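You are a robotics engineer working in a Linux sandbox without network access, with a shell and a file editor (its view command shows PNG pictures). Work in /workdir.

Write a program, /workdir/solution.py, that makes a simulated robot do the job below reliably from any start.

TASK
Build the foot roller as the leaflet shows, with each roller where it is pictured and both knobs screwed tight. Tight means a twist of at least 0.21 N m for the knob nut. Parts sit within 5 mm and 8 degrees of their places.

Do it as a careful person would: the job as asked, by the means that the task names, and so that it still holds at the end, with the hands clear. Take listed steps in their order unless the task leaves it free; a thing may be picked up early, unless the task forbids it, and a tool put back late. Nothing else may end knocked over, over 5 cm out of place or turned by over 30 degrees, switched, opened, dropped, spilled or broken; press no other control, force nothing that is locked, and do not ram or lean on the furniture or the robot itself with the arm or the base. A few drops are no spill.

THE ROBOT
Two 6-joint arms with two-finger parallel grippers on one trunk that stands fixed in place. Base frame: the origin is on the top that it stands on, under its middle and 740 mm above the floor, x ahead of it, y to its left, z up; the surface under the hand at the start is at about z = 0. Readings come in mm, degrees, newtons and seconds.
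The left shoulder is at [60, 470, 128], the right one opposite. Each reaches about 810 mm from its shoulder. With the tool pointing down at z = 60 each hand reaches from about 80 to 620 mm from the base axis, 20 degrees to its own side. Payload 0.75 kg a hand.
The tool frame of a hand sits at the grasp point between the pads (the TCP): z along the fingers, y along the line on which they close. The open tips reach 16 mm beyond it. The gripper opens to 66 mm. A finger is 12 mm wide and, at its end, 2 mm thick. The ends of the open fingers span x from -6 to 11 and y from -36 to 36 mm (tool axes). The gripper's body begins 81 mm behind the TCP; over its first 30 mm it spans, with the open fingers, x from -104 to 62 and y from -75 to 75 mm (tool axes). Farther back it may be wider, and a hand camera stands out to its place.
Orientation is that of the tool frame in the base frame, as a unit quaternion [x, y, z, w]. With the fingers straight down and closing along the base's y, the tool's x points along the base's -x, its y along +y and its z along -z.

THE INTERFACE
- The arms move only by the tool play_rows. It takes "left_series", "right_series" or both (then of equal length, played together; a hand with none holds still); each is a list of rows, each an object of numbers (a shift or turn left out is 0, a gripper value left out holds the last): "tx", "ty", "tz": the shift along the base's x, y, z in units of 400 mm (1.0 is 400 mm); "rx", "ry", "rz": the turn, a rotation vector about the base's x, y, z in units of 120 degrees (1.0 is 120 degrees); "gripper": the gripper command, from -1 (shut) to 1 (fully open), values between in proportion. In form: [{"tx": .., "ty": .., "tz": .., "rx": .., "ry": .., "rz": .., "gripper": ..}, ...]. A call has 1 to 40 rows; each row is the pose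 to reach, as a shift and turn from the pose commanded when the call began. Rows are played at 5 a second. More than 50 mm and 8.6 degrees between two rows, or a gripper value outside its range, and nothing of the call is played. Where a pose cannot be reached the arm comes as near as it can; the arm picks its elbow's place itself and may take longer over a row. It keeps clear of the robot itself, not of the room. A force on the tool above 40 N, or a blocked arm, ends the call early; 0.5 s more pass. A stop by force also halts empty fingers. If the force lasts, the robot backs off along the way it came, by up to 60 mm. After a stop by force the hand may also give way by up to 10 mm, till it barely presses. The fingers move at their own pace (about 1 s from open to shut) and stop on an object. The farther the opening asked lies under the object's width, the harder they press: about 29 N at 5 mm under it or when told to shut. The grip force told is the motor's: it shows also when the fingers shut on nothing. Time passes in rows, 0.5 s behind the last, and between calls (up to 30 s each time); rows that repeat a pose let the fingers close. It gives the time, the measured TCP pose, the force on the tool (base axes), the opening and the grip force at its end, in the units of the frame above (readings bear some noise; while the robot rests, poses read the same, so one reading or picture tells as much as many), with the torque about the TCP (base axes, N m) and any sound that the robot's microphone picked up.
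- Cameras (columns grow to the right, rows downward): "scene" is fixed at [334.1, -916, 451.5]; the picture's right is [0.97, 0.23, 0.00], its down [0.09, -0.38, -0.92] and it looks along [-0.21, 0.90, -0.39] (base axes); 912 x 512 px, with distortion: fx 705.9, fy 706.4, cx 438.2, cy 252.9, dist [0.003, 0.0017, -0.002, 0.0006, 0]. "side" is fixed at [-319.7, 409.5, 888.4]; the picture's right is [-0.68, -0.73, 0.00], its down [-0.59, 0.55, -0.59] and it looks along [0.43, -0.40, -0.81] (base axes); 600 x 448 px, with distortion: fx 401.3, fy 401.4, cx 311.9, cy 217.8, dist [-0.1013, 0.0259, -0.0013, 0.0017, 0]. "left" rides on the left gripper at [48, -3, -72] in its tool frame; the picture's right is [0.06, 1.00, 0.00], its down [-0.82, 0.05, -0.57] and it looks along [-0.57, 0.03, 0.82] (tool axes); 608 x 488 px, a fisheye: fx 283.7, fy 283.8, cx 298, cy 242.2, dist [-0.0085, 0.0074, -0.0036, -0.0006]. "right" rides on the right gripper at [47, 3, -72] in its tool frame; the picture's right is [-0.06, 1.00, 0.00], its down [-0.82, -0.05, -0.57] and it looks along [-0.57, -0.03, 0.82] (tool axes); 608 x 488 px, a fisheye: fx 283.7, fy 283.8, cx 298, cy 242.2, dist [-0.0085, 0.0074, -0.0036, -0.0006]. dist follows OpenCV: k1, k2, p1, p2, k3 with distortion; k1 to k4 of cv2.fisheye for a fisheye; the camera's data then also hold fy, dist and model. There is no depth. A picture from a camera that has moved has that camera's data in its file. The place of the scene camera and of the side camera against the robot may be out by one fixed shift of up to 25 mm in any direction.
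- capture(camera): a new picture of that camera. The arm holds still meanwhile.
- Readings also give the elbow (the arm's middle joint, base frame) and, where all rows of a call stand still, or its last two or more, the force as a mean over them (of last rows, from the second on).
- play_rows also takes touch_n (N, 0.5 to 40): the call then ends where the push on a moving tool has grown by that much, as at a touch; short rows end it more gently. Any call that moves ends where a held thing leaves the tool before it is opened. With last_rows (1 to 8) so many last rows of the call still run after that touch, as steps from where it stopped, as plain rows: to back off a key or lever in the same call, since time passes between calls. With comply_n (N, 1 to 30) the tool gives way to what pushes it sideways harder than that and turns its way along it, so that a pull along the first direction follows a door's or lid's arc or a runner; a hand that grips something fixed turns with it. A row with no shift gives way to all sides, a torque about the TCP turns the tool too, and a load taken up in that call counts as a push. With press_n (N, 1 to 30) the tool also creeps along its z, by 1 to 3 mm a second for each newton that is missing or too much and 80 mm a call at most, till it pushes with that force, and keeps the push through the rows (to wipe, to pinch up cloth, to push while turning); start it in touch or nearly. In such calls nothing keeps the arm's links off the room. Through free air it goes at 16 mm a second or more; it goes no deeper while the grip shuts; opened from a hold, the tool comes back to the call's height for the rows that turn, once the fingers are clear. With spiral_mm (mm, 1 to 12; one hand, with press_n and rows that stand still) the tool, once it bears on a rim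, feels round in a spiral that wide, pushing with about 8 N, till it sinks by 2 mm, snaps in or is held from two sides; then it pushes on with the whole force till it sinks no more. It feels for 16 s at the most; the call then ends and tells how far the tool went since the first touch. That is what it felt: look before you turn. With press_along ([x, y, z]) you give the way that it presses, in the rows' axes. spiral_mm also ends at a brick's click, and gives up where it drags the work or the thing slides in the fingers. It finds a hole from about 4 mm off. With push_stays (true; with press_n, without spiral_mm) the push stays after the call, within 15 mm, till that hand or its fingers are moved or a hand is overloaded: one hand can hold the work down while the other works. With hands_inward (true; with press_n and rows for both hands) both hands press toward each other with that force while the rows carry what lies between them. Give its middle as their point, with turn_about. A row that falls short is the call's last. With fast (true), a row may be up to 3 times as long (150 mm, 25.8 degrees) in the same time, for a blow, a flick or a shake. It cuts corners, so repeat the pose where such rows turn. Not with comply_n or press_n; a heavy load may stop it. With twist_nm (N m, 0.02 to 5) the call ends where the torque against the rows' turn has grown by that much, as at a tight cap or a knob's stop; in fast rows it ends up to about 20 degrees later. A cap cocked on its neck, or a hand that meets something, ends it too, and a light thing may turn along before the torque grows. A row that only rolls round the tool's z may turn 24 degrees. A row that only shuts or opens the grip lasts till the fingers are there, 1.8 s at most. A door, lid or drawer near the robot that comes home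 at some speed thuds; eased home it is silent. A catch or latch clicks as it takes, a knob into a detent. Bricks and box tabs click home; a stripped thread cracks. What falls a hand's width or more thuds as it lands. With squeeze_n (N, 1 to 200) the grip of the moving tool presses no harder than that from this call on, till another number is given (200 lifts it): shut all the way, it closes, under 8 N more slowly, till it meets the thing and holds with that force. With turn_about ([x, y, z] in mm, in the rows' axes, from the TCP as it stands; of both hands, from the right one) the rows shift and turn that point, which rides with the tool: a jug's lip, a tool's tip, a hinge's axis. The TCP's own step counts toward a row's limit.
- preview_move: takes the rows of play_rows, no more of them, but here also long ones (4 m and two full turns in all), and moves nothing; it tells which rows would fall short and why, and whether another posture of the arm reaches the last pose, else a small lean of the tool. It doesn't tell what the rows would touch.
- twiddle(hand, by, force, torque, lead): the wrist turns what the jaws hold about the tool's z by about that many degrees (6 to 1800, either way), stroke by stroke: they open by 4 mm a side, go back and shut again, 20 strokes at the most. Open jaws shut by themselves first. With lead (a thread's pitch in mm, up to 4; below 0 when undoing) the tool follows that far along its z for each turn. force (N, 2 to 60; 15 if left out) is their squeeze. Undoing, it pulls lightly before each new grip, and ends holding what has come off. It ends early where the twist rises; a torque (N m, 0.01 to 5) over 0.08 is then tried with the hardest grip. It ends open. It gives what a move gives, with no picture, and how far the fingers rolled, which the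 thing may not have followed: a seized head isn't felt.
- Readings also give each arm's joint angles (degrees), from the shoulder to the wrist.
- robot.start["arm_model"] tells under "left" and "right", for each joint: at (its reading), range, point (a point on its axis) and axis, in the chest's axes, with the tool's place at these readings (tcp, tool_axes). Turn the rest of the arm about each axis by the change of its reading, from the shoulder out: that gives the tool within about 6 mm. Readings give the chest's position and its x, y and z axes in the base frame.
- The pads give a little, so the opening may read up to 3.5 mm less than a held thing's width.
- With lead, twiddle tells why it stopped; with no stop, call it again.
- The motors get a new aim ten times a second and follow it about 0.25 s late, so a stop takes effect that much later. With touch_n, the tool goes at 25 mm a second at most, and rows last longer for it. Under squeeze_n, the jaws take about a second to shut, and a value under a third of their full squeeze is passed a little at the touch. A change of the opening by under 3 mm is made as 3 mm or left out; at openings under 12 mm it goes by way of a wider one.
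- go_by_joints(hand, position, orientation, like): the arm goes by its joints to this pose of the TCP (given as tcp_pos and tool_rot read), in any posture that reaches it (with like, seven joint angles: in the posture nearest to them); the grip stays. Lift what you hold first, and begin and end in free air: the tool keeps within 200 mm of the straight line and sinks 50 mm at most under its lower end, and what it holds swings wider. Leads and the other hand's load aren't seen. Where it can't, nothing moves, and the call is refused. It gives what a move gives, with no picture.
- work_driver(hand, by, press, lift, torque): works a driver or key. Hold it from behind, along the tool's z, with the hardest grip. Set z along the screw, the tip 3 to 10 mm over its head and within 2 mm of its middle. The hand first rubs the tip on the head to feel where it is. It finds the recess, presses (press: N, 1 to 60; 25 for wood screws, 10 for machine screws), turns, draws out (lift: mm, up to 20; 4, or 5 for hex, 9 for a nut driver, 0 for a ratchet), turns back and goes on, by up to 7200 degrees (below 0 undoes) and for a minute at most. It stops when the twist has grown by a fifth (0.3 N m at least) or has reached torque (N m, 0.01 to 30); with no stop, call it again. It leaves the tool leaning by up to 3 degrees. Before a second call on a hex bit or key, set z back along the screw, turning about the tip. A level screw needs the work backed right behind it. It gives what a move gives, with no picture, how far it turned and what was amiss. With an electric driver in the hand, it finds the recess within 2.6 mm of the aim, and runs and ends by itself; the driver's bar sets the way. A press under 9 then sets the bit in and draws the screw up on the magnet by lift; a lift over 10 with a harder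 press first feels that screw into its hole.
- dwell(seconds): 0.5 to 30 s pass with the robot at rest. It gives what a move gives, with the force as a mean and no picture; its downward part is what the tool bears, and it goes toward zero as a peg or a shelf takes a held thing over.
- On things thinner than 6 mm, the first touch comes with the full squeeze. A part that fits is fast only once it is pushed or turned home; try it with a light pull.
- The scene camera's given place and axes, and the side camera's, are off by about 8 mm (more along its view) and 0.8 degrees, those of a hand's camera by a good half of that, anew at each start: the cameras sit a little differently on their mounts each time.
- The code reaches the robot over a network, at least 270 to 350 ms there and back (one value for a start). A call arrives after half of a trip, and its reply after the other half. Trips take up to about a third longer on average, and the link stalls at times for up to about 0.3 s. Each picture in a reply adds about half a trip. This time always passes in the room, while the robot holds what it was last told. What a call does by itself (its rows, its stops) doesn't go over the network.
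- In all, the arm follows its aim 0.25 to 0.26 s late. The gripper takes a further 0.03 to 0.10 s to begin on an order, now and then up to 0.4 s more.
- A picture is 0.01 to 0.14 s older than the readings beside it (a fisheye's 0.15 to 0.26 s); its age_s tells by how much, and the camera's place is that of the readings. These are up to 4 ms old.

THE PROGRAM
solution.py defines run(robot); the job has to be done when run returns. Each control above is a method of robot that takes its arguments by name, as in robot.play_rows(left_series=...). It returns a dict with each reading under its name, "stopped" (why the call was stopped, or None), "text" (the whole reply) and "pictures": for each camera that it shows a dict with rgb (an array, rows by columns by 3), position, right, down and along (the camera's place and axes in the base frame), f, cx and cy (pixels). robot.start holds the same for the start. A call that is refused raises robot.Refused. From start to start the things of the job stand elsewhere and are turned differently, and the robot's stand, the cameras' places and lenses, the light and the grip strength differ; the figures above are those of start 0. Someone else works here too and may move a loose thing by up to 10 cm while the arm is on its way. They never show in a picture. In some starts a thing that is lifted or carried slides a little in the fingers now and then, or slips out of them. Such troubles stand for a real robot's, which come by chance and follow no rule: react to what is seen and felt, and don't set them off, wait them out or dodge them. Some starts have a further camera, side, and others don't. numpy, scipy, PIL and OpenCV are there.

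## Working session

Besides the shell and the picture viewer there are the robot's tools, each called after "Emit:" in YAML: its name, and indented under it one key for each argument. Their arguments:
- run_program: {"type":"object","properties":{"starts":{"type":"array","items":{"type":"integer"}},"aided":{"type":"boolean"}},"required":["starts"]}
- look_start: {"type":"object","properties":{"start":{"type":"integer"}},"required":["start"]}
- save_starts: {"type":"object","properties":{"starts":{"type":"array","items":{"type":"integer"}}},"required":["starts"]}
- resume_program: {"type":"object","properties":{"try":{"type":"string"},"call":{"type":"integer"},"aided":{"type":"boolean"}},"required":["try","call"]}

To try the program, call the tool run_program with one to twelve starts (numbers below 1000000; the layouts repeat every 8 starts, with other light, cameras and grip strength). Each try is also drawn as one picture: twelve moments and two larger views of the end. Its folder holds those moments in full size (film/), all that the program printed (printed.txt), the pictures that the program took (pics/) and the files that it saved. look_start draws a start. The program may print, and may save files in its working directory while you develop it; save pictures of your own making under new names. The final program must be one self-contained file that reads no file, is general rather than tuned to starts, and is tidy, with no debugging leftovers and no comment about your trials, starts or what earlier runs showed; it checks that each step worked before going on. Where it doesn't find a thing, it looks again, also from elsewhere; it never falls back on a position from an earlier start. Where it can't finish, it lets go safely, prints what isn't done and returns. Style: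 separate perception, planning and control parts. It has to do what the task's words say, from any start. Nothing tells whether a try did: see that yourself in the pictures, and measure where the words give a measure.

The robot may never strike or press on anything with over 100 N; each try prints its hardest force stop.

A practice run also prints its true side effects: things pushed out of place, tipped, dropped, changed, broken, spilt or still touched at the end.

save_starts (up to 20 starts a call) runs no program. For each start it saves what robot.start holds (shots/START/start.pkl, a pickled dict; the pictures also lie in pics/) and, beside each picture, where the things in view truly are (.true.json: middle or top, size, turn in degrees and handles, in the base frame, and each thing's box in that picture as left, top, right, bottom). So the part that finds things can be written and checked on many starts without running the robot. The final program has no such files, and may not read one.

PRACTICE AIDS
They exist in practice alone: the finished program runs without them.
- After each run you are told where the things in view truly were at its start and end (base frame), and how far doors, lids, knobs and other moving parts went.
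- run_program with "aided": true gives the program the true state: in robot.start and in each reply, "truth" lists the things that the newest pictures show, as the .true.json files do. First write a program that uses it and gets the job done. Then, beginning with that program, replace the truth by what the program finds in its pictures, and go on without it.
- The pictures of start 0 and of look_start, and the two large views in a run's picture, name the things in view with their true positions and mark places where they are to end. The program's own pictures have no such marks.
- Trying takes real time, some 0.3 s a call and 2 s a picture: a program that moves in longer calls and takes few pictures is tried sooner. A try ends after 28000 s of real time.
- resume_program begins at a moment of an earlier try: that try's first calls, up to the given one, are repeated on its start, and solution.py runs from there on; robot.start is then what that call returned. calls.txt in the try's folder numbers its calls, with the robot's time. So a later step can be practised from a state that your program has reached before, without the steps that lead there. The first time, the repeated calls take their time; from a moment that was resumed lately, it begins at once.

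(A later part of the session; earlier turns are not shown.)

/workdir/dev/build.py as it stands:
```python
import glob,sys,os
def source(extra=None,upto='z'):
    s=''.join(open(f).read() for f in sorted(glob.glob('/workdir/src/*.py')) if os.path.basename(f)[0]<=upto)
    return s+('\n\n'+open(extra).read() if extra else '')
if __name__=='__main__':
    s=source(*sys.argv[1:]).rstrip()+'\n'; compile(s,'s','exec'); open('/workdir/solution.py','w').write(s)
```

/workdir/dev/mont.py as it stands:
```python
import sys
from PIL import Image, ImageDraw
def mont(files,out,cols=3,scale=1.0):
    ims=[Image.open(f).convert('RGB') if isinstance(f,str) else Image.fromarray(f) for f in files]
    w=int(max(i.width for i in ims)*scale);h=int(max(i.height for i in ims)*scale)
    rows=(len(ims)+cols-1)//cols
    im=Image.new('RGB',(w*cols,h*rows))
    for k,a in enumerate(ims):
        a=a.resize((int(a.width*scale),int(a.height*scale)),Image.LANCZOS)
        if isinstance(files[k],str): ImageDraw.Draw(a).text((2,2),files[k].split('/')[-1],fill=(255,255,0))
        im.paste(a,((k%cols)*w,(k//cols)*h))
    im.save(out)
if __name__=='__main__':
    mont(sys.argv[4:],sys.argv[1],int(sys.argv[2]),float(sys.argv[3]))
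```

Emit:
run_program:
  starts: [328,329,330,331,332,333,334,335]
  aided: true

```text
start 328: the program ran to its end; ended at 956 s after 342 calls; force stops 0; side effects: none; picture: runs/043_start328/film.png
truly, at the start (base frame, mm): roller frame middle [173.0, -23.0, 82.0], turned -96.0 degrees; axle middle [246.0, 236.0, 73.0], turned -93.0 degrees; axle middle [243.0, 190.0, 73.0], turned -93.0 degrees; axle middle [241.0, 144.0, 73.0], turned -93.0 degrees; ribbed roller middle [10.0, 141.0, 14.0], turned -88.0 degrees; knobbed roller middle [-3.0, -111.0, 14.0], turned -110.0 degrees; knobbed roller middle [82.0, -229.0, 14.0], turned -119.0 degrees; ribbed roller middle [102.0, 240.0, 14.0], turned -54.0 degrees; ribbed roller middle [170.0, 184.0, 14.0], turned -79.0 degrees; knobbed roller middle [92.0, -164.0, 14.0], turned -81.0 degrees; knobbed roller middle [166.0, -262.0, 14.0], turned -77.0 degrees; ribbed roller middle [164.0, 285.0, 14.0], turned -89.0 degrees; long roller middle [43.0, 339.0, 27.0], turned -101.0 degrees; long roller middle [114.0, -348.0, 27.0], turned -71.0 degrees; top cheek middle [232.0, -293.0, 10.0], turned -92.0 degrees; knob nut middle [85.0, 124.0, 13.0], turned -99.0 degrees
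truly, at the end (base frame, mm): roller frame middle [173.0, -23.0, 82.0], turned -96.0 degrees; axle middle [182.0, -24.0, 73.0], turned -96.0 degrees; axle middle [236.0, -3.0, 19.0], turned -94.0 degrees; axle middle [177.0, -75.0, 73.0], turned -94.0 degrees; ribbed roller middle [10.0, 141.0, 14.0], turned -88.0 degrees; knobbed roller middle [-3.0, -111.0, 14.0], turned -110.0 degrees; knobbed roller middle [82.0, -229.0, 14.0], turned -119.0 degrees; ribbed roller middle [102.0, 240.0, 14.0], turned -54.0 degrees; ribbed roller middle [170.0, 184.0, 14.0], turned -79.0 degrees; knobbed roller middle [92.0, -164.0, 14.0], turned -81.0 degrees; knobbed roller middle [166.0, -262.0, 14.0], turned -77.0 degrees; ribbed roller middle [164.0, 285.0, 14.0], turned -89.0 degrees; long roller middle [43.0, 339.0, 27.0], turned -101.0 degrees; long roller middle [114.0, -348.0, 27.0], turned -71.0 degrees; top cheek middle [232.0, -293.0, 10.0], turned -92.0 degrees; knob nut middle [85.0, 124.0, 13.0], turned -99.0 degrees
middle axle: the axle slipped out of the fingers
left axle: no axle can be fetched
left axle: no axle can be fetched
left axle: the axle is not where it was
left axle: no axle can be fetched
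left axle: the axle is not where it was
left axle: the axle is not where it was
Not done: left axle, ribbed roller of step 3, long roller of step 3, knobbed roller of step 3, knobbed roller of step 4, ribbed roller of step 4, ribbed roller of step 5, long roller of step 5, knobbed roller of step 5, knobbed roller of step 6, ribbed roller of step 6, top cheek, left knob nut, right knob nut

start 329: the program ran to its end; ended at 506 s after 210 calls; force stops 0; side effects: none; picture: runs/043_start329/film.png
truly, at the start (base frame, mm): roller frame middle [189.0, 16.0, 82.0], turned -87.0 degrees; axle middle [237.0, 339.0, 73.0], turned -98.0 degrees; axle middle [231.0, 294.0, 73.0], turned -98.0 degrees; axle middle [225.0, 248.0, 73.0], turned -98.0 degrees; ribbed roller middle [78.0, 128.0, 14.0], turned -73.0 degrees; knobbed roller middle [-2.0, -149.0, 14.0], turned -118.0 degrees; knobbed roller middle [35.0, -233.0, 14.0], turned -58.0 degrees; ribbed roller middle [-8.0, 230.0, 14.0], turned -88.0 degrees; ribbed roller middle [262.0, 82.0, 14.0], turned -77.0 degrees; knobbed roller middle [94.0, -118.0, 14.0], turned -103.0 degrees; knobbed roller middle [145.0, -241.0, 14.0], turned -78.0 degrees; ribbed roller middle [75.0, 195.0, 14.0], turned -129.0 degrees; long roller middle [140.0, 319.0, 27.0], turned -57.0 degrees; long roller middle [169.0, -348.0, 27.0], turned -63.0 degrees; top cheek middle [273.0, -295.0, 10.0], turned -109.0 degrees; knob nut middle [113.0, -35.0, 13.0], turned -118.0 degrees
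truly, at the end (base frame, mm): roller frame middle [189.0, 16.0, 82.0], turned -87.0 degrees; axle middle [195.0, 69.0, 73.0], turned 177.0 degrees; axle middle [198.0, 17.0, 73.0], turned -143.0 degrees; axle middle [200.0, -35.0, 73.0], turned -85.0 degrees; ribbed roller middle [78.0, 128.0, 14.0], turned -73.0 degrees; knobbed roller middle [-2.0, -149.0, 14.0], turned -118.0 degrees; knobbed roller middle [35.0, -233.0, 14.0], turned -58.0 degrees; ribbed roller middle [-8.0, 230.0, 14.0], turned -88.0 degrees; ribbed roller middle [262.0, 82.0, 14.0], turned -77.0 degrees; knobbed roller middle [94.0, -118.0, 14.0], turned -103.0 degrees; knobbed roller middle [145.0, -241.0, 14.0], turned -78.0 degrees; ribbed roller middle [75.0, 195.0, 14.0], turned -129.0 degrees; long roller middle [140.0, 319.0, 27.0], turned -57.0 degrees; long roller middle [169.0, -348.0, 27.0], turned -63.0 degrees; top cheek middle [273.0, -295.0, 10.0], turned -109.0 degrees; knob nut middle [221.0, -204.0, 13.0], turned -81.0 degrees
middle axle: the axle slipped out of the fingers

start 330: the program ran to its end; ended at 510 s after 214 calls; force stops 0; side effects: none; picture: runs/043_start330/film.png
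truly, at the start (base frame, mm): roller frame middle [165.0, -18.0, 82.0], turned 97.0 degrees; axle middle [71.0, -320.0, 73.0], turned 92.0 degrees; axle middle [70.0, -274.0, 73.0], turned 92.0 degrees; axle middle [69.0, -228.0, 73.0], turned 92.0 degrees; ribbed roller middle [257.0, -167.0, 14.0], turned 70.0 degrees; knobbed roller middle [289.0, 87.0, 14.0], turned 93.0 degrees; knobbed roller middle [223.0, 136.0, 14.0], turned 97.0 degrees; ribbed roller middle [270.0, -236.0, 14.0], turned 69.0 degrees; ribbed roller middle [3.0, -165.0, 14.0], turned 82.0 degrees; knobbed roller middle [145.0, 189.0, 14.0], turned 95.0 degrees; knobbed roller middle [171.0, 262.0, 14.0], turned 99.0 degrees; ribbed roller middle [181.0, -266.0, 14.0], turned 110.0 degrees; long roller middle [150.0, -343.0, 27.0], turned 81.0 degrees; long roller middle [176.0, 360.0, 27.0], turned 108.0 degrees; top cheek middle [52.0, 199.0, 10.0], turned 102.0 degrees; knob nut middle [243.0, -98.0, 13.0], turned 113.0 degrees
truly, at the end (base frame, mm): roller frame middle [166.0, -18.0, 82.0], turned 97.0 degrees; axle middle [150.0, 32.0, 73.0], turned 96.0 degrees; axle middle [163.0, -71.0, 73.0], turned 74.0 degrees; axle middle [157.0, -19.0, 73.0], turned 97.0 degrees; ribbed roller middle [257.0, -167.0, 14.0], turned 70.0 degrees; knobbed roller middle [289.0, 87.0, 14.0], turned 93.0 degrees; knobbed roller middle [223.0, 136.0, 14.0], turned 97.0 degrees; ribbed roller middle [270.0, -236.0, 14.0], turned 69.0 degrees; ribbed roller middle [3.0, -165.0, 14.0], turned 82.0 degrees; knobbed roller middle [145.0, 189.0, 14.0], turned 95.0 degrees; knobbed roller middle [171.0, 262.0, 14.0], turned 99.0 degrees; ribbed roller middle [181.0, -266.0, 14.0], turned 110.0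 degrees; long roller middle [150.0, -343.0, 27.0], turned 81.0 degrees; long roller middle [176.0, 360.0, 27.0], turned 108.0 degrees; top cheek middle [52.0, 199.0, 10.0], turned 102.0 degrees; knob nut middle [270.0, -51.0, 13.0], turned 45.0 degrees
middle axle: the axle slipped out of the fingers

start 331: the program ran to its end; ended at 766 s after 282 calls; force stops 0; side effects: none; picture: runs/043_start331/film.png
truly, at the start (base frame, mm): roller frame middle [158.0, 7.0, 82.0], turned -111.0 degrees; axle middle [365.0, 258.0, 73.0], turned -120.0 degrees; axle middle [342.0, 218.0, 73.0], turned -120.0 degrees; axle middle [319.0, 178.0, 73.0], turned -120.0 degrees; ribbed roller middle [58.0, 176.0, 14.0], turned -101.0 degrees; knobbed roller middle [26.0, -177.0, 14.0], turned -77.0 degrees; knobbed roller middle [104.0, -277.0, 14.0], turned -89.0 degrees; ribbed roller middle [84.0, 286.0, 14.0], turned -92.0 degrees; ribbed roller middle [232.0, 171.0, 14.0], turned -84.0 degrees; knobbed roller middle [93.0, -185.0, 14.0], turned -115.0 degrees; knobbed roller middle [166.0, -213.0, 14.0], turned -90.0 degrees; ribbed roller middle [146.0, 269.0, 14.0], turned -122.0 degrees; long roller middle [221.0, 367.0, 27.0], turned -57.0 degrees; long roller middle [71.0, -347.0, 27.0], turned -86.0 degrees; top cheek middle [263.0, -290.0, 10.0], turned -97.0 degrees; knob nut middle [52.0, 96.0, 13.0], turned -72.0 degrees
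truly, at the end (base frame, mm): roller frame middle [158.0, 7.0, 82.0], turned -110.0 degrees; axle middle [148.0, -45.0, 73.0], turned -140.0 degrees; axle middle [183.0, -54.0, 21.0], turned -121.0 degrees; axle middle [166.0, 4.0, 73.0], turned -127.0 degrees; ribbed roller middle [58.0, 176.0, 14.0], turned -101.0 degrees; knobbed roller middle [26.0, -177.0, 14.0], turned -77.0 degrees; knobbed roller middle [104.0, -277.0, 14.0], turned -89.0 degrees; ribbed roller middle [84.0, 286.0, 14.0], turned -92.0 degrees; ribbed roller middle [232.0, 171.0, 14.0], turned -84.0 degrees; knobbed roller middle [93.0, -185.0, 14.0], turned -115.0 degrees; knobbed roller middle [166.0, -213.0, 14.0], turned -90.0 degrees; ribbed roller middle [146.0, 269.0, 14.0], turned -122.0 degrees; long roller middle [221.0, 367.0, 27.0], turned -57.0 degrees; long roller middle [71.0, -347.0, 27.0], turned -86.0 degrees; top cheek middle [263.0, -290.0, 10.0], turned -97.0 degrees; knob nut middle [52.0, 96.0, 13.0], turned -72.0 degrees
middle axle: the axle slipped out of the fingers
left axle: the axle is not where it was
left axle: the axle is not where it was
left axle: the axle is not where it was
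left axle: no axle can be fetched
left axle: the axle is not where it was
left axle: the axle is not where it was
Not done: left axle, ribbed roller of step 3, long roller of step 3, knobbed roller of step 3, knobbed roller of step 4, ribbed roller of step 4, ribbed roller of step 5, long roller of step 5, knobbed roller of step 5, knobbed roller of step 6, ribbed roller of step 6, top cheek, left knob nut, right knob nut

start 332: the program ran to its end; ended at 453 s after 195 calls; force stops 0; side effects: none; picture: runs/043_start332/film.png
truly, at the start (base frame, mm): roller frame middle [188.0, 21.0, 82.0], turned -86.0 degrees; axle middle [363.0, 259.0, 73.0], turned -126.0 degrees; axle middle [337.0, 222.0, 73.0], turned -126.0 degrees; axle middle [310.0, 184.0, 73.0], turned -126.0 degrees; ribbed roller middle [26.0, 184.0, 14.0], turned -68.0 degrees; knobbed roller middle [87.0, -109.0, 14.0], turned -105.0 degrees; knobbed roller middle [63.0, -186.0, 14.0], turned -123.0 degrees; ribbed roller middle [30.0, 258.0, 14.0], turned -78.0 degrees; ribbed roller middle [295.0, 55.0, 14.0], turned -59.0 degrees; knobbed roller middle [151.0, -177.0, 14.0], turned -102.0 degrees; knobbed roller middle [157.0, -253.0, 14.0], turned -69.0 degrees; ribbed roller middle [214.0, 207.0, 14.0], turned -103.0 degrees; long roller middle [157.0, 360.0, 27.0], turned -119.0 degrees; long roller middle [149.0, -368.0, 27.0], turned -104.0 degrees; top cheek middle [231.0, -260.0, 10.0], turned -94.0 degrees; knob nut middle [73.0, 116.0, 13.0], turned -59.0 degrees
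truly, at the end (base frame, mm): roller frame middle [188.0, 21.0, 82.0], turned -87.0 degrees; axle middle [199.0, -30.0, 73.0], turned -129.0 degrees; axle middle [194.0, 73.0, 73.0], turned -162.0 degrees; axle middle [197.0, 22.0, 73.0], turned -119.0 degrees; ribbed roller middle [26.0, 184.0, 14.0], turned -68.0 degrees; knobbed roller middle [87.0, -109.0, 14.0], turned -105.0 degrees; knobbed roller middle [63.0, -186.0, 14.0], turned -123.0 degrees; ribbed roller middle [30.0, 258.0, 14.0], turned -78.0 degrees; ribbed roller middle [295.0, 55.0, 14.0], turned -59.0 degrees; knobbed roller middle [151.0, -177.0, 14.0], turned -102.0 degrees; knobbed roller middle [157.0, -253.0, 14.0], turned -69.0 degrees; ribbed roller middle [214.0, 207.0, 14.0], turned -103.0 degrees; long roller middle [149.0, 363.0, 27.0], turned -114.0 degrees; long roller middle [149.0, -368.0, 27.0], turned -104.0 degrees; top cheek middle [231.0, -260.0, 10.0], turned -94.0 degrees; knob nut middle [73.0, 116.0, 13.0], turned -59.0 degrees
middle axle: the axle slipped out of the fingers

start 333: the program ran to its end; ended at 1159 s after 422 calls; force stops 0; side effects: none; picture: runs/043_start333/film.png
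truly, at the start (base frame, mm): roller frame middle [170.0, -9.0, 82.0], turned 100.0 degrees; axle middle [-20.0, -223.0, 73.0], turned 78.0 degrees; axle middle [-11.0, -178.0, 73.0], turned 78.0 degrees; axle middle [-1.0, -133.0, 73.0], turned 78.0 degrees; ribbed roller middle [252.0, -128.0, 14.0], turned 68.0 degrees; knobbed roller middle [235.0, 187.0, 14.0], turned 76.0 degrees; knobbed roller middle [331.0, 193.0, 14.0], turned 122.0 degrees; ribbed roller middle [204.0, -226.0, 14.0], turned 104.0 degrees; ribbed roller middle [69.0, -107.0, 14.0], turned 71.0 degrees; knobbed roller middle [152.0, 159.0, 14.0], turned 90.0 degrees; knobbed roller middle [139.0, 232.0, 14.0], turned 114.0 degrees; ribbed roller middle [81.0, -271.0, 14.0], turned 94.0 degrees; long roller middle [261.0, -329.0, 27.0], turned 60.0 degrees; long roller middle [236.0, 313.0, 27.0], turned 62.0 degrees; top cheek middle [-2.0, 230.0, 10.0], turned 75.0 degrees; knob nut middle [282.0, -63.0, 13.0], turned 129.0 degrees
truly, at the end (base frame, mm): roller frame middle [169.0, -9.0, 82.0], turned 100.0 degrees; axle middle [151.0, 40.0, 73.0], turned 54.0 degrees; axle middle [170.0, -62.0, 73.0], turned -100.0 degrees; axle middle [160.0, -11.0, 73.0], turned 25.0 degrees; ribbed roller middle [252.0, -128.0, 14.0], turned 68.0 degrees; knobbed roller middle [235.0, 187.0, 14.0], turned 76.0 degrees; knobbed roller middle [331.0, 193.0, 14.0], turned 122.0 degrees; ribbed roller middle [204.0, -226.0, 14.0], turned 104.0 degrees; ribbed roller middle [69.0, -107.0, 14.0], turned 71.0 degrees; knobbed roller middle [152.0, 159.0, 14.0], turned 90.0 degrees; knobbed roller middle [139.0, 232.0, 14.0], turned 114.0 degrees; ribbed roller middle [81.0, -271.0, 14.0], turned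 94.0 degrees; long roller middle [261.0, -329.0, 27.0], turned 60.0 degrees; long roller middle [236.0, 313.0, 27.0], turned 62.0 degrees; top cheek middle [-2.0, 230.0, 10.0], turned 75.0 degrees; knob nut middle [282.0, -63.0, 13.0], turned 129.0 degrees
middle axle: the axle slipped out of the fingers
left axle: no axle can be fetched
left axle: no axle can be fetched
left axle: no axle can be fetched
left axle: no axle can be fetched

start 334: the program ran to its end; ended at 397 s after 166 calls; force stops 0; side effects: none; picture: runs/043_start334/film.png
truly, at the start (base frame, mm): roller frame middle [183.0, 72.0, 82.0], turned -91.0 degrees; axle middle [267.0, 389.0, 73.0], turned -91.0 degrees; axle middle [266.0, 343.0, 73.0], turned -91.0 degrees; axle middle [266.0, 297.0, 73.0], turned -91.0 degrees; ribbed roller middle [-22.0, 168.0, 14.0], turned -113.0 degrees; knobbed roller middle [100.0, 23.0, 14.0], turned -58.0 degrees; knobbed roller middle [91.0, -107.0, 14.0], turned -122.0 degrees; ribbed roller middle [76.0, 345.0, 14.0], turned -110.0 degrees; ribbed roller middle [163.0, 231.0, 14.0], turned -107.0 degrees; knobbed roller middle [175.0, -93.0, 14.0], turned -83.0 degrees; knobbed roller middle [166.0, -174.0, 14.0], turned -103.0 degrees; ribbed roller middle [185.0, 296.0, 14.0], turned -68.0 degrees; long roller middle [234.0, 458.0, 27.0], turned -113.0 degrees; long roller middle [58.0, -243.0, 27.0], turned -70.0 degrees; top cheek middle [262.0, -185.0, 10.0], turned -86.0 degrees; knob nut middle [58.0, 155.0, 13.0], turned -108.0 degrees
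truly, at the end (base frame, mm): roller frame middle [183.0, 72.0, 82.0], turned -91.0 degrees; axle middle [192.0, 124.0, 73.0], turned 74.0 degrees; axle middle [192.0, 72.0, 73.0], turned -105.0 degrees; axle middle [191.0, 20.0, 73.0], turned -90.0 degrees; ribbed roller middle [-22.0, 168.0, 14.0], turned -113.0 degrees; knobbed roller middle [100.0, 23.0, 14.0], turned -58.0 degrees; knobbed roller middle [91.0, -107.0, 14.0], turned -122.0 degrees; ribbed roller middle [76.0, 345.0, 14.0], turned -110.0 degrees; ribbed roller middle [163.0, 231.0, 14.0], turned -107.0 degrees; knobbed roller middle [175.0, -93.0, 14.0], turned -83.0 degrees; knobbed roller middle [166.0, -174.0, 14.0], turned -103.0 degrees; ribbed roller middle [185.0, 296.0, 14.0], turned -68.0 degrees; long roller middle [234.0, 458.0, 27.0], turned -113.0 degrees; long roller middle [58.0, -243.0, 27.0], turned -70.0 degrees; top cheek middle [262.0, -185.0, 10.0], turned -86.0 degrees; knob nut middle [58.0, 155.0, 13.0], turned -108.0 degrees
middle axle: the axle slipped out of the fingers

start 335: the program ran to its end; ended at 325 s after 143 calls; force stops 0; side effects: none; picture: runs/043_start335/film.png
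truly, at the start (base frame, mm): roller frame middle [194.0, 5.0, 82.0], turned -92.0 degrees; axle middle [286.0, 194.0, 73.0], turned -89.0 degrees; axle middle [287.0, 148.0, 73.0], turned -89.0 degrees; axle middle [288.0, 102.0, 73.0], turned -89.0 degrees; ribbed roller middle [34.0, 199.0, 14.0], turned -93.0 degrees; knobbed roller middle [50.0, -114.0, 14.0], turned -53.0 degrees; knobbed roller middle [51.0, -253.0, 14.0], turned -112.0 degrees; ribbed roller middle [64.0, 278.0, 14.0], turned -74.0 degrees; ribbed roller middle [112.0, 155.0, 14.0], turned -79.0 degrees; knobbed roller middle [289.0, -62.0, 14.0], turned -72.0 degrees; knobbed roller middle [158.0, -214.0, 14.0], turned -70.0 degrees; ribbed roller middle [177.0, 229.0, 14.0], turned -107.0 degrees; long roller middle [250.0, 354.0, 27.0], turned -93.0 degrees; long roller middle [70.0, -322.0, 27.0], turned -64.0 degrees; top cheek middle [248.0, -280.0, 10.0], turned -94.0 degrees; knob nut middle [27.0, 93.0, 13.0], turned -84.0 degrees
truly, at the end (base frame, mm): roller frame middle [194.0, 5.0, 82.0], turned -92.0 degrees; axle middle [205.0, 57.0, 73.0], turned -92.0 degrees; axle middle [203.0, 5.0, 73.0], turned -59.0 degrees; axle middle [201.0, -47.0, 73.0], turned -91.0 degrees; ribbed roller middle [34.0, 199.0, 14.0], turned -93.0 degrees; knobbed roller middle [50.0, -114.0, 14.0], turned -53.0 degrees; knobbed roller middle [51.0, -253.0, 14.0], turned -112.0 degrees; ribbed roller middle [64.0, 278.0, 14.0], turned -74.0 degrees; ribbed roller middle [112.0, 155.0, 14.0], turned -79.0 degrees; knobbed roller middle [289.0, -62.0, 14.0], turned -72.0 degrees; knobbed roller middle [158.0, -214.0, 14.0], turned -70.0 degrees; ribbed roller middle [177.0, 229.0, 14.0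], turned -107.0 degrees; long roller middle [250.0, 354.0, 27.0], turned -93.0 degrees; long roller middle [70.0, -322.0, 27.0], turned -64.0 degrees; top cheek middle [248.0, -280.0, 10.0], turned -94.0 degrees; knob nut middle [27.0, 93.0, 13.0], turned -84.0 degrees
middle axle: the axle slipped out of the fingers
```

```bash
cd /workdir/dev; ls; python3 build.py; python3 unused.py; awk 'length>120' ../solution.py | wc -l; wc -l ../solution.py; grep -n "wrap\|harness" ../solution.py | head
```

```text
S.py
build.py
cast.py
cast2.py
colours.py
e1.py
e10.py
e11.py
e2.py
e3.py
e4.py
e5.py
e6.py
e7.py
e8.py
e9.py
ed.py
ed_try.py
ends.py
err0.pkl
err4.pkl
evalall.py
evalcheek.py
evaldrag.py
evalfind.py
evalflip.py
evalframe.py
evalheld.py
evalleaf.py
evallean.py
evallean2.py
evallean3.py
evalmoved.py
evalnut.py
evalplan.py
evalrelay.py
evalrod.py
evalrod2.py
evalrod3.py
evalrod4.py
evalseat.py
evalswing.py
evalswing2.py
exp_guard.py
exp_head.py
fit0.py
fit1.py
fr0.py
fr1.py
fr2.py
guard.py
kin0.py
lean_stats.py
lib0.py
mont.py
plot.py
recon.py
resume.py
scenes
sfm0.py
solution_021.py
solution_029.py
solution_033.py
solution_037.py
sum.sh
t136.py
t136b.py
t136c.py
t136d.py
t143.py
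t166.py
t166b.py
t188.py
t188b.py
t313.py
t313b.py
t313c.py
t313d.py
t313e.py
t313f.py
t322.py
t323.py
t324.py
t41203.py
t41203b.py
t41203c.py
t41203d.py
t41203e.py
t41203f.py
t5186.py
t5186b.py
t5186c.py
t5186d.py
t_cal.py
t_intr.py
t_resc.py
t_rim.py
tview.py
unused.py
wrap.py
wrap2.py
wrap3.py
wrap4.py
x_cheek.py
x_drop.py
x_first.py
x_lean.py
x_nut1.py
x_nut2.py
x_rel.py
undefined []
never loaded []
attrs never read ['worth']
0
2558 ../solution.py
```

```bash
cd /workdir; ls runs | tail -20; cat dev/sum.sh; cat dev/ends.py
```

```text
039_start317
039_start41203
040_start313
041_start313
042_start320
042_start321
042_start322
042_start323
042_start324
042_start325
042_start326
042_start327
043_start328
043_start329
043_start330
043_start331
043_start332
043_start333
043_start334
043_start335
for r in /workdir/runs/$1*; do echo "== $(basename $r)"; grep -h "TROUBLE\|CRASH\|Error\|END\|TIGHT\|LOSE\|heard\|FAIL\|PUT_DOWN\|PUSH\|leant\|out of reach\|STOCK \[(" $r/out.txt | cut -c1-${2:-170} | head -${3:-14}; done
import sys,glob,numpy as np,cv2
from mont import mont
ims=[]
for d in sorted(glob.glob(f'/workdir/runs/{sys.argv[1]}_*')):
    im=cv2.imread(sorted(glob.glob(d+'/film/*.png'))[-1])[...,::-1]
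    f=im.astype(float); red=(f[...,0]>1.9*f[...,1])&(f[...,0]>1.9*f[...,2])&(f[...,0]>70)
    n,l,st,c=cv2.connectedComponentsWithStats(cv2.morphologyEx(red.astype(np.uint8),cv2.MORPH_OPEN,np.ones((3,3))))
    k=1+np.argmax(st[1:,4]) if n>1 else 0; x,y=c[k]; r=im.shape[1]*0.125; s=330/(2*r)
    o=cv2.warpAffine(np.ascontiguousarray(im),np.array([[s,0,165-s*x],[0,s,185-s*y]]),(330,330),flags=cv2.INTER_CUBIC)
    cv2.putText(o,d[-3:],(4,18),0,.6,(255,255,0),2); ims.append(o)
mont(ims,'/tmp/a.png',4)
```

```bash
cd /workdir/dev; cp ../solution.py solution_044.py; rm -rf ../src_044; cp -r ../src ../src_044; python3 -c "
import importlib.util
s=importlib.util.spec_from_file_location('sol','/workdir/solution.py'); m=importlib.util.module_from_spec(s); s.loader.exec_module(m); print(m.run)"; grep -n -i "open(\|pickle\|truth\|trial\|start 0\|earlier run\|debug\|imwrite\|\.save(" ../solution.py; grep -n "ATTEMPTS" ../solution.py; diff <(cat solution_037.py) ../solution.py | grep -c '^[<>]'; tail -60 ../solution.py
```

```text
<function run at 0x7f1c602f6520>
760:    def scores(trials, values):
761:        columns = np.clip(2 * slopes @ trials.T + 100.5, 0, 200).astype(int)
762:        return values[rows, columns].sum(0) - 0.4 * (trials ** 2).sum(1)
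768:        trials = np.r_[leaders, leaders[chance.integers(len(leaders), size=700)]
770:        leaders = trials[np.argsort(-scores(trials, values))[:12]]
774:        trials = best + np.linspace(-1, 1, 61)[:, None] ** 3 * 2.5 * way
775:        best = trials[scores(trials, values).argmax()]
2160:ATTEMPTS = 8
2519:        for attempt in range(ATTEMPTS):
218
                self.relay([thing], self.spot(place))

    def recover(self, place, attempt):
        """Get clear, and look how things stand before the next attempt."""
        scene, near, thorough = self.scene, self.arm.pose[:3, 3], attempt % 3 == 0
        for arm in (self.arm, self.other):
            scene.dropped += [thing for thing in scene.things if thing.carrier is arm.body and thing is not arm.load]
        scene.things = [thing for thing in scene.things if thing not in scene.dropped]
        if place.part not in scene.things:
            place.part = None
        self.withdraw()
        if not place.part and scene.missing[place.kind] and norm((near - self.spot(place))[:2]) < 50:
            self.inspect(place)
        if thorough and not (place.part or self.arm.load):
            self.clear_drop_sites(place)
        self.search(near, thorough)
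        if self.arm.load and attempt % 2 == 0:
            self.put_down(self.spot(place))

    def complete(self, place):
        for attempt in range(ATTEMPTS):
            try:
                if attempt:
                    self.recover(place, attempt)
                if place.part is None:
                    self.bring(place)
                if place.kind is NUT:
                    self.tighten(place)
                place.done = True
                return
            except Trouble as trouble:
                print(f"{place.name}: {trouble}")

    def build(self):
        self.survey()
        for place in self.places:
            self.complete(place)
            if not place.done and place.kind is not NUT:
                return

    def finish(self):
        """Put down what is still held and take the hands away."""
        for arm in (self.arm, self.other):
            if arm is self.arm or arm.load:
                self.use(arm.hand)
                self.withdraw()
                if self.arm.load:
                    self.put_down(self.arm.pose[:3, 3])
        self.park()


def run(robot):
    builder = Builder(robot)
    for step in (builder.build, builder.finish):
        try:
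            step()
        except Trouble as trouble:
            print(f"Stopped: {trouble}")
    undone = [place.name for place in builder.places if not place.done]
    print("Not done: " + ", ".join(undone) if undone else "The foot roller is built and both knobs are tight.")
```

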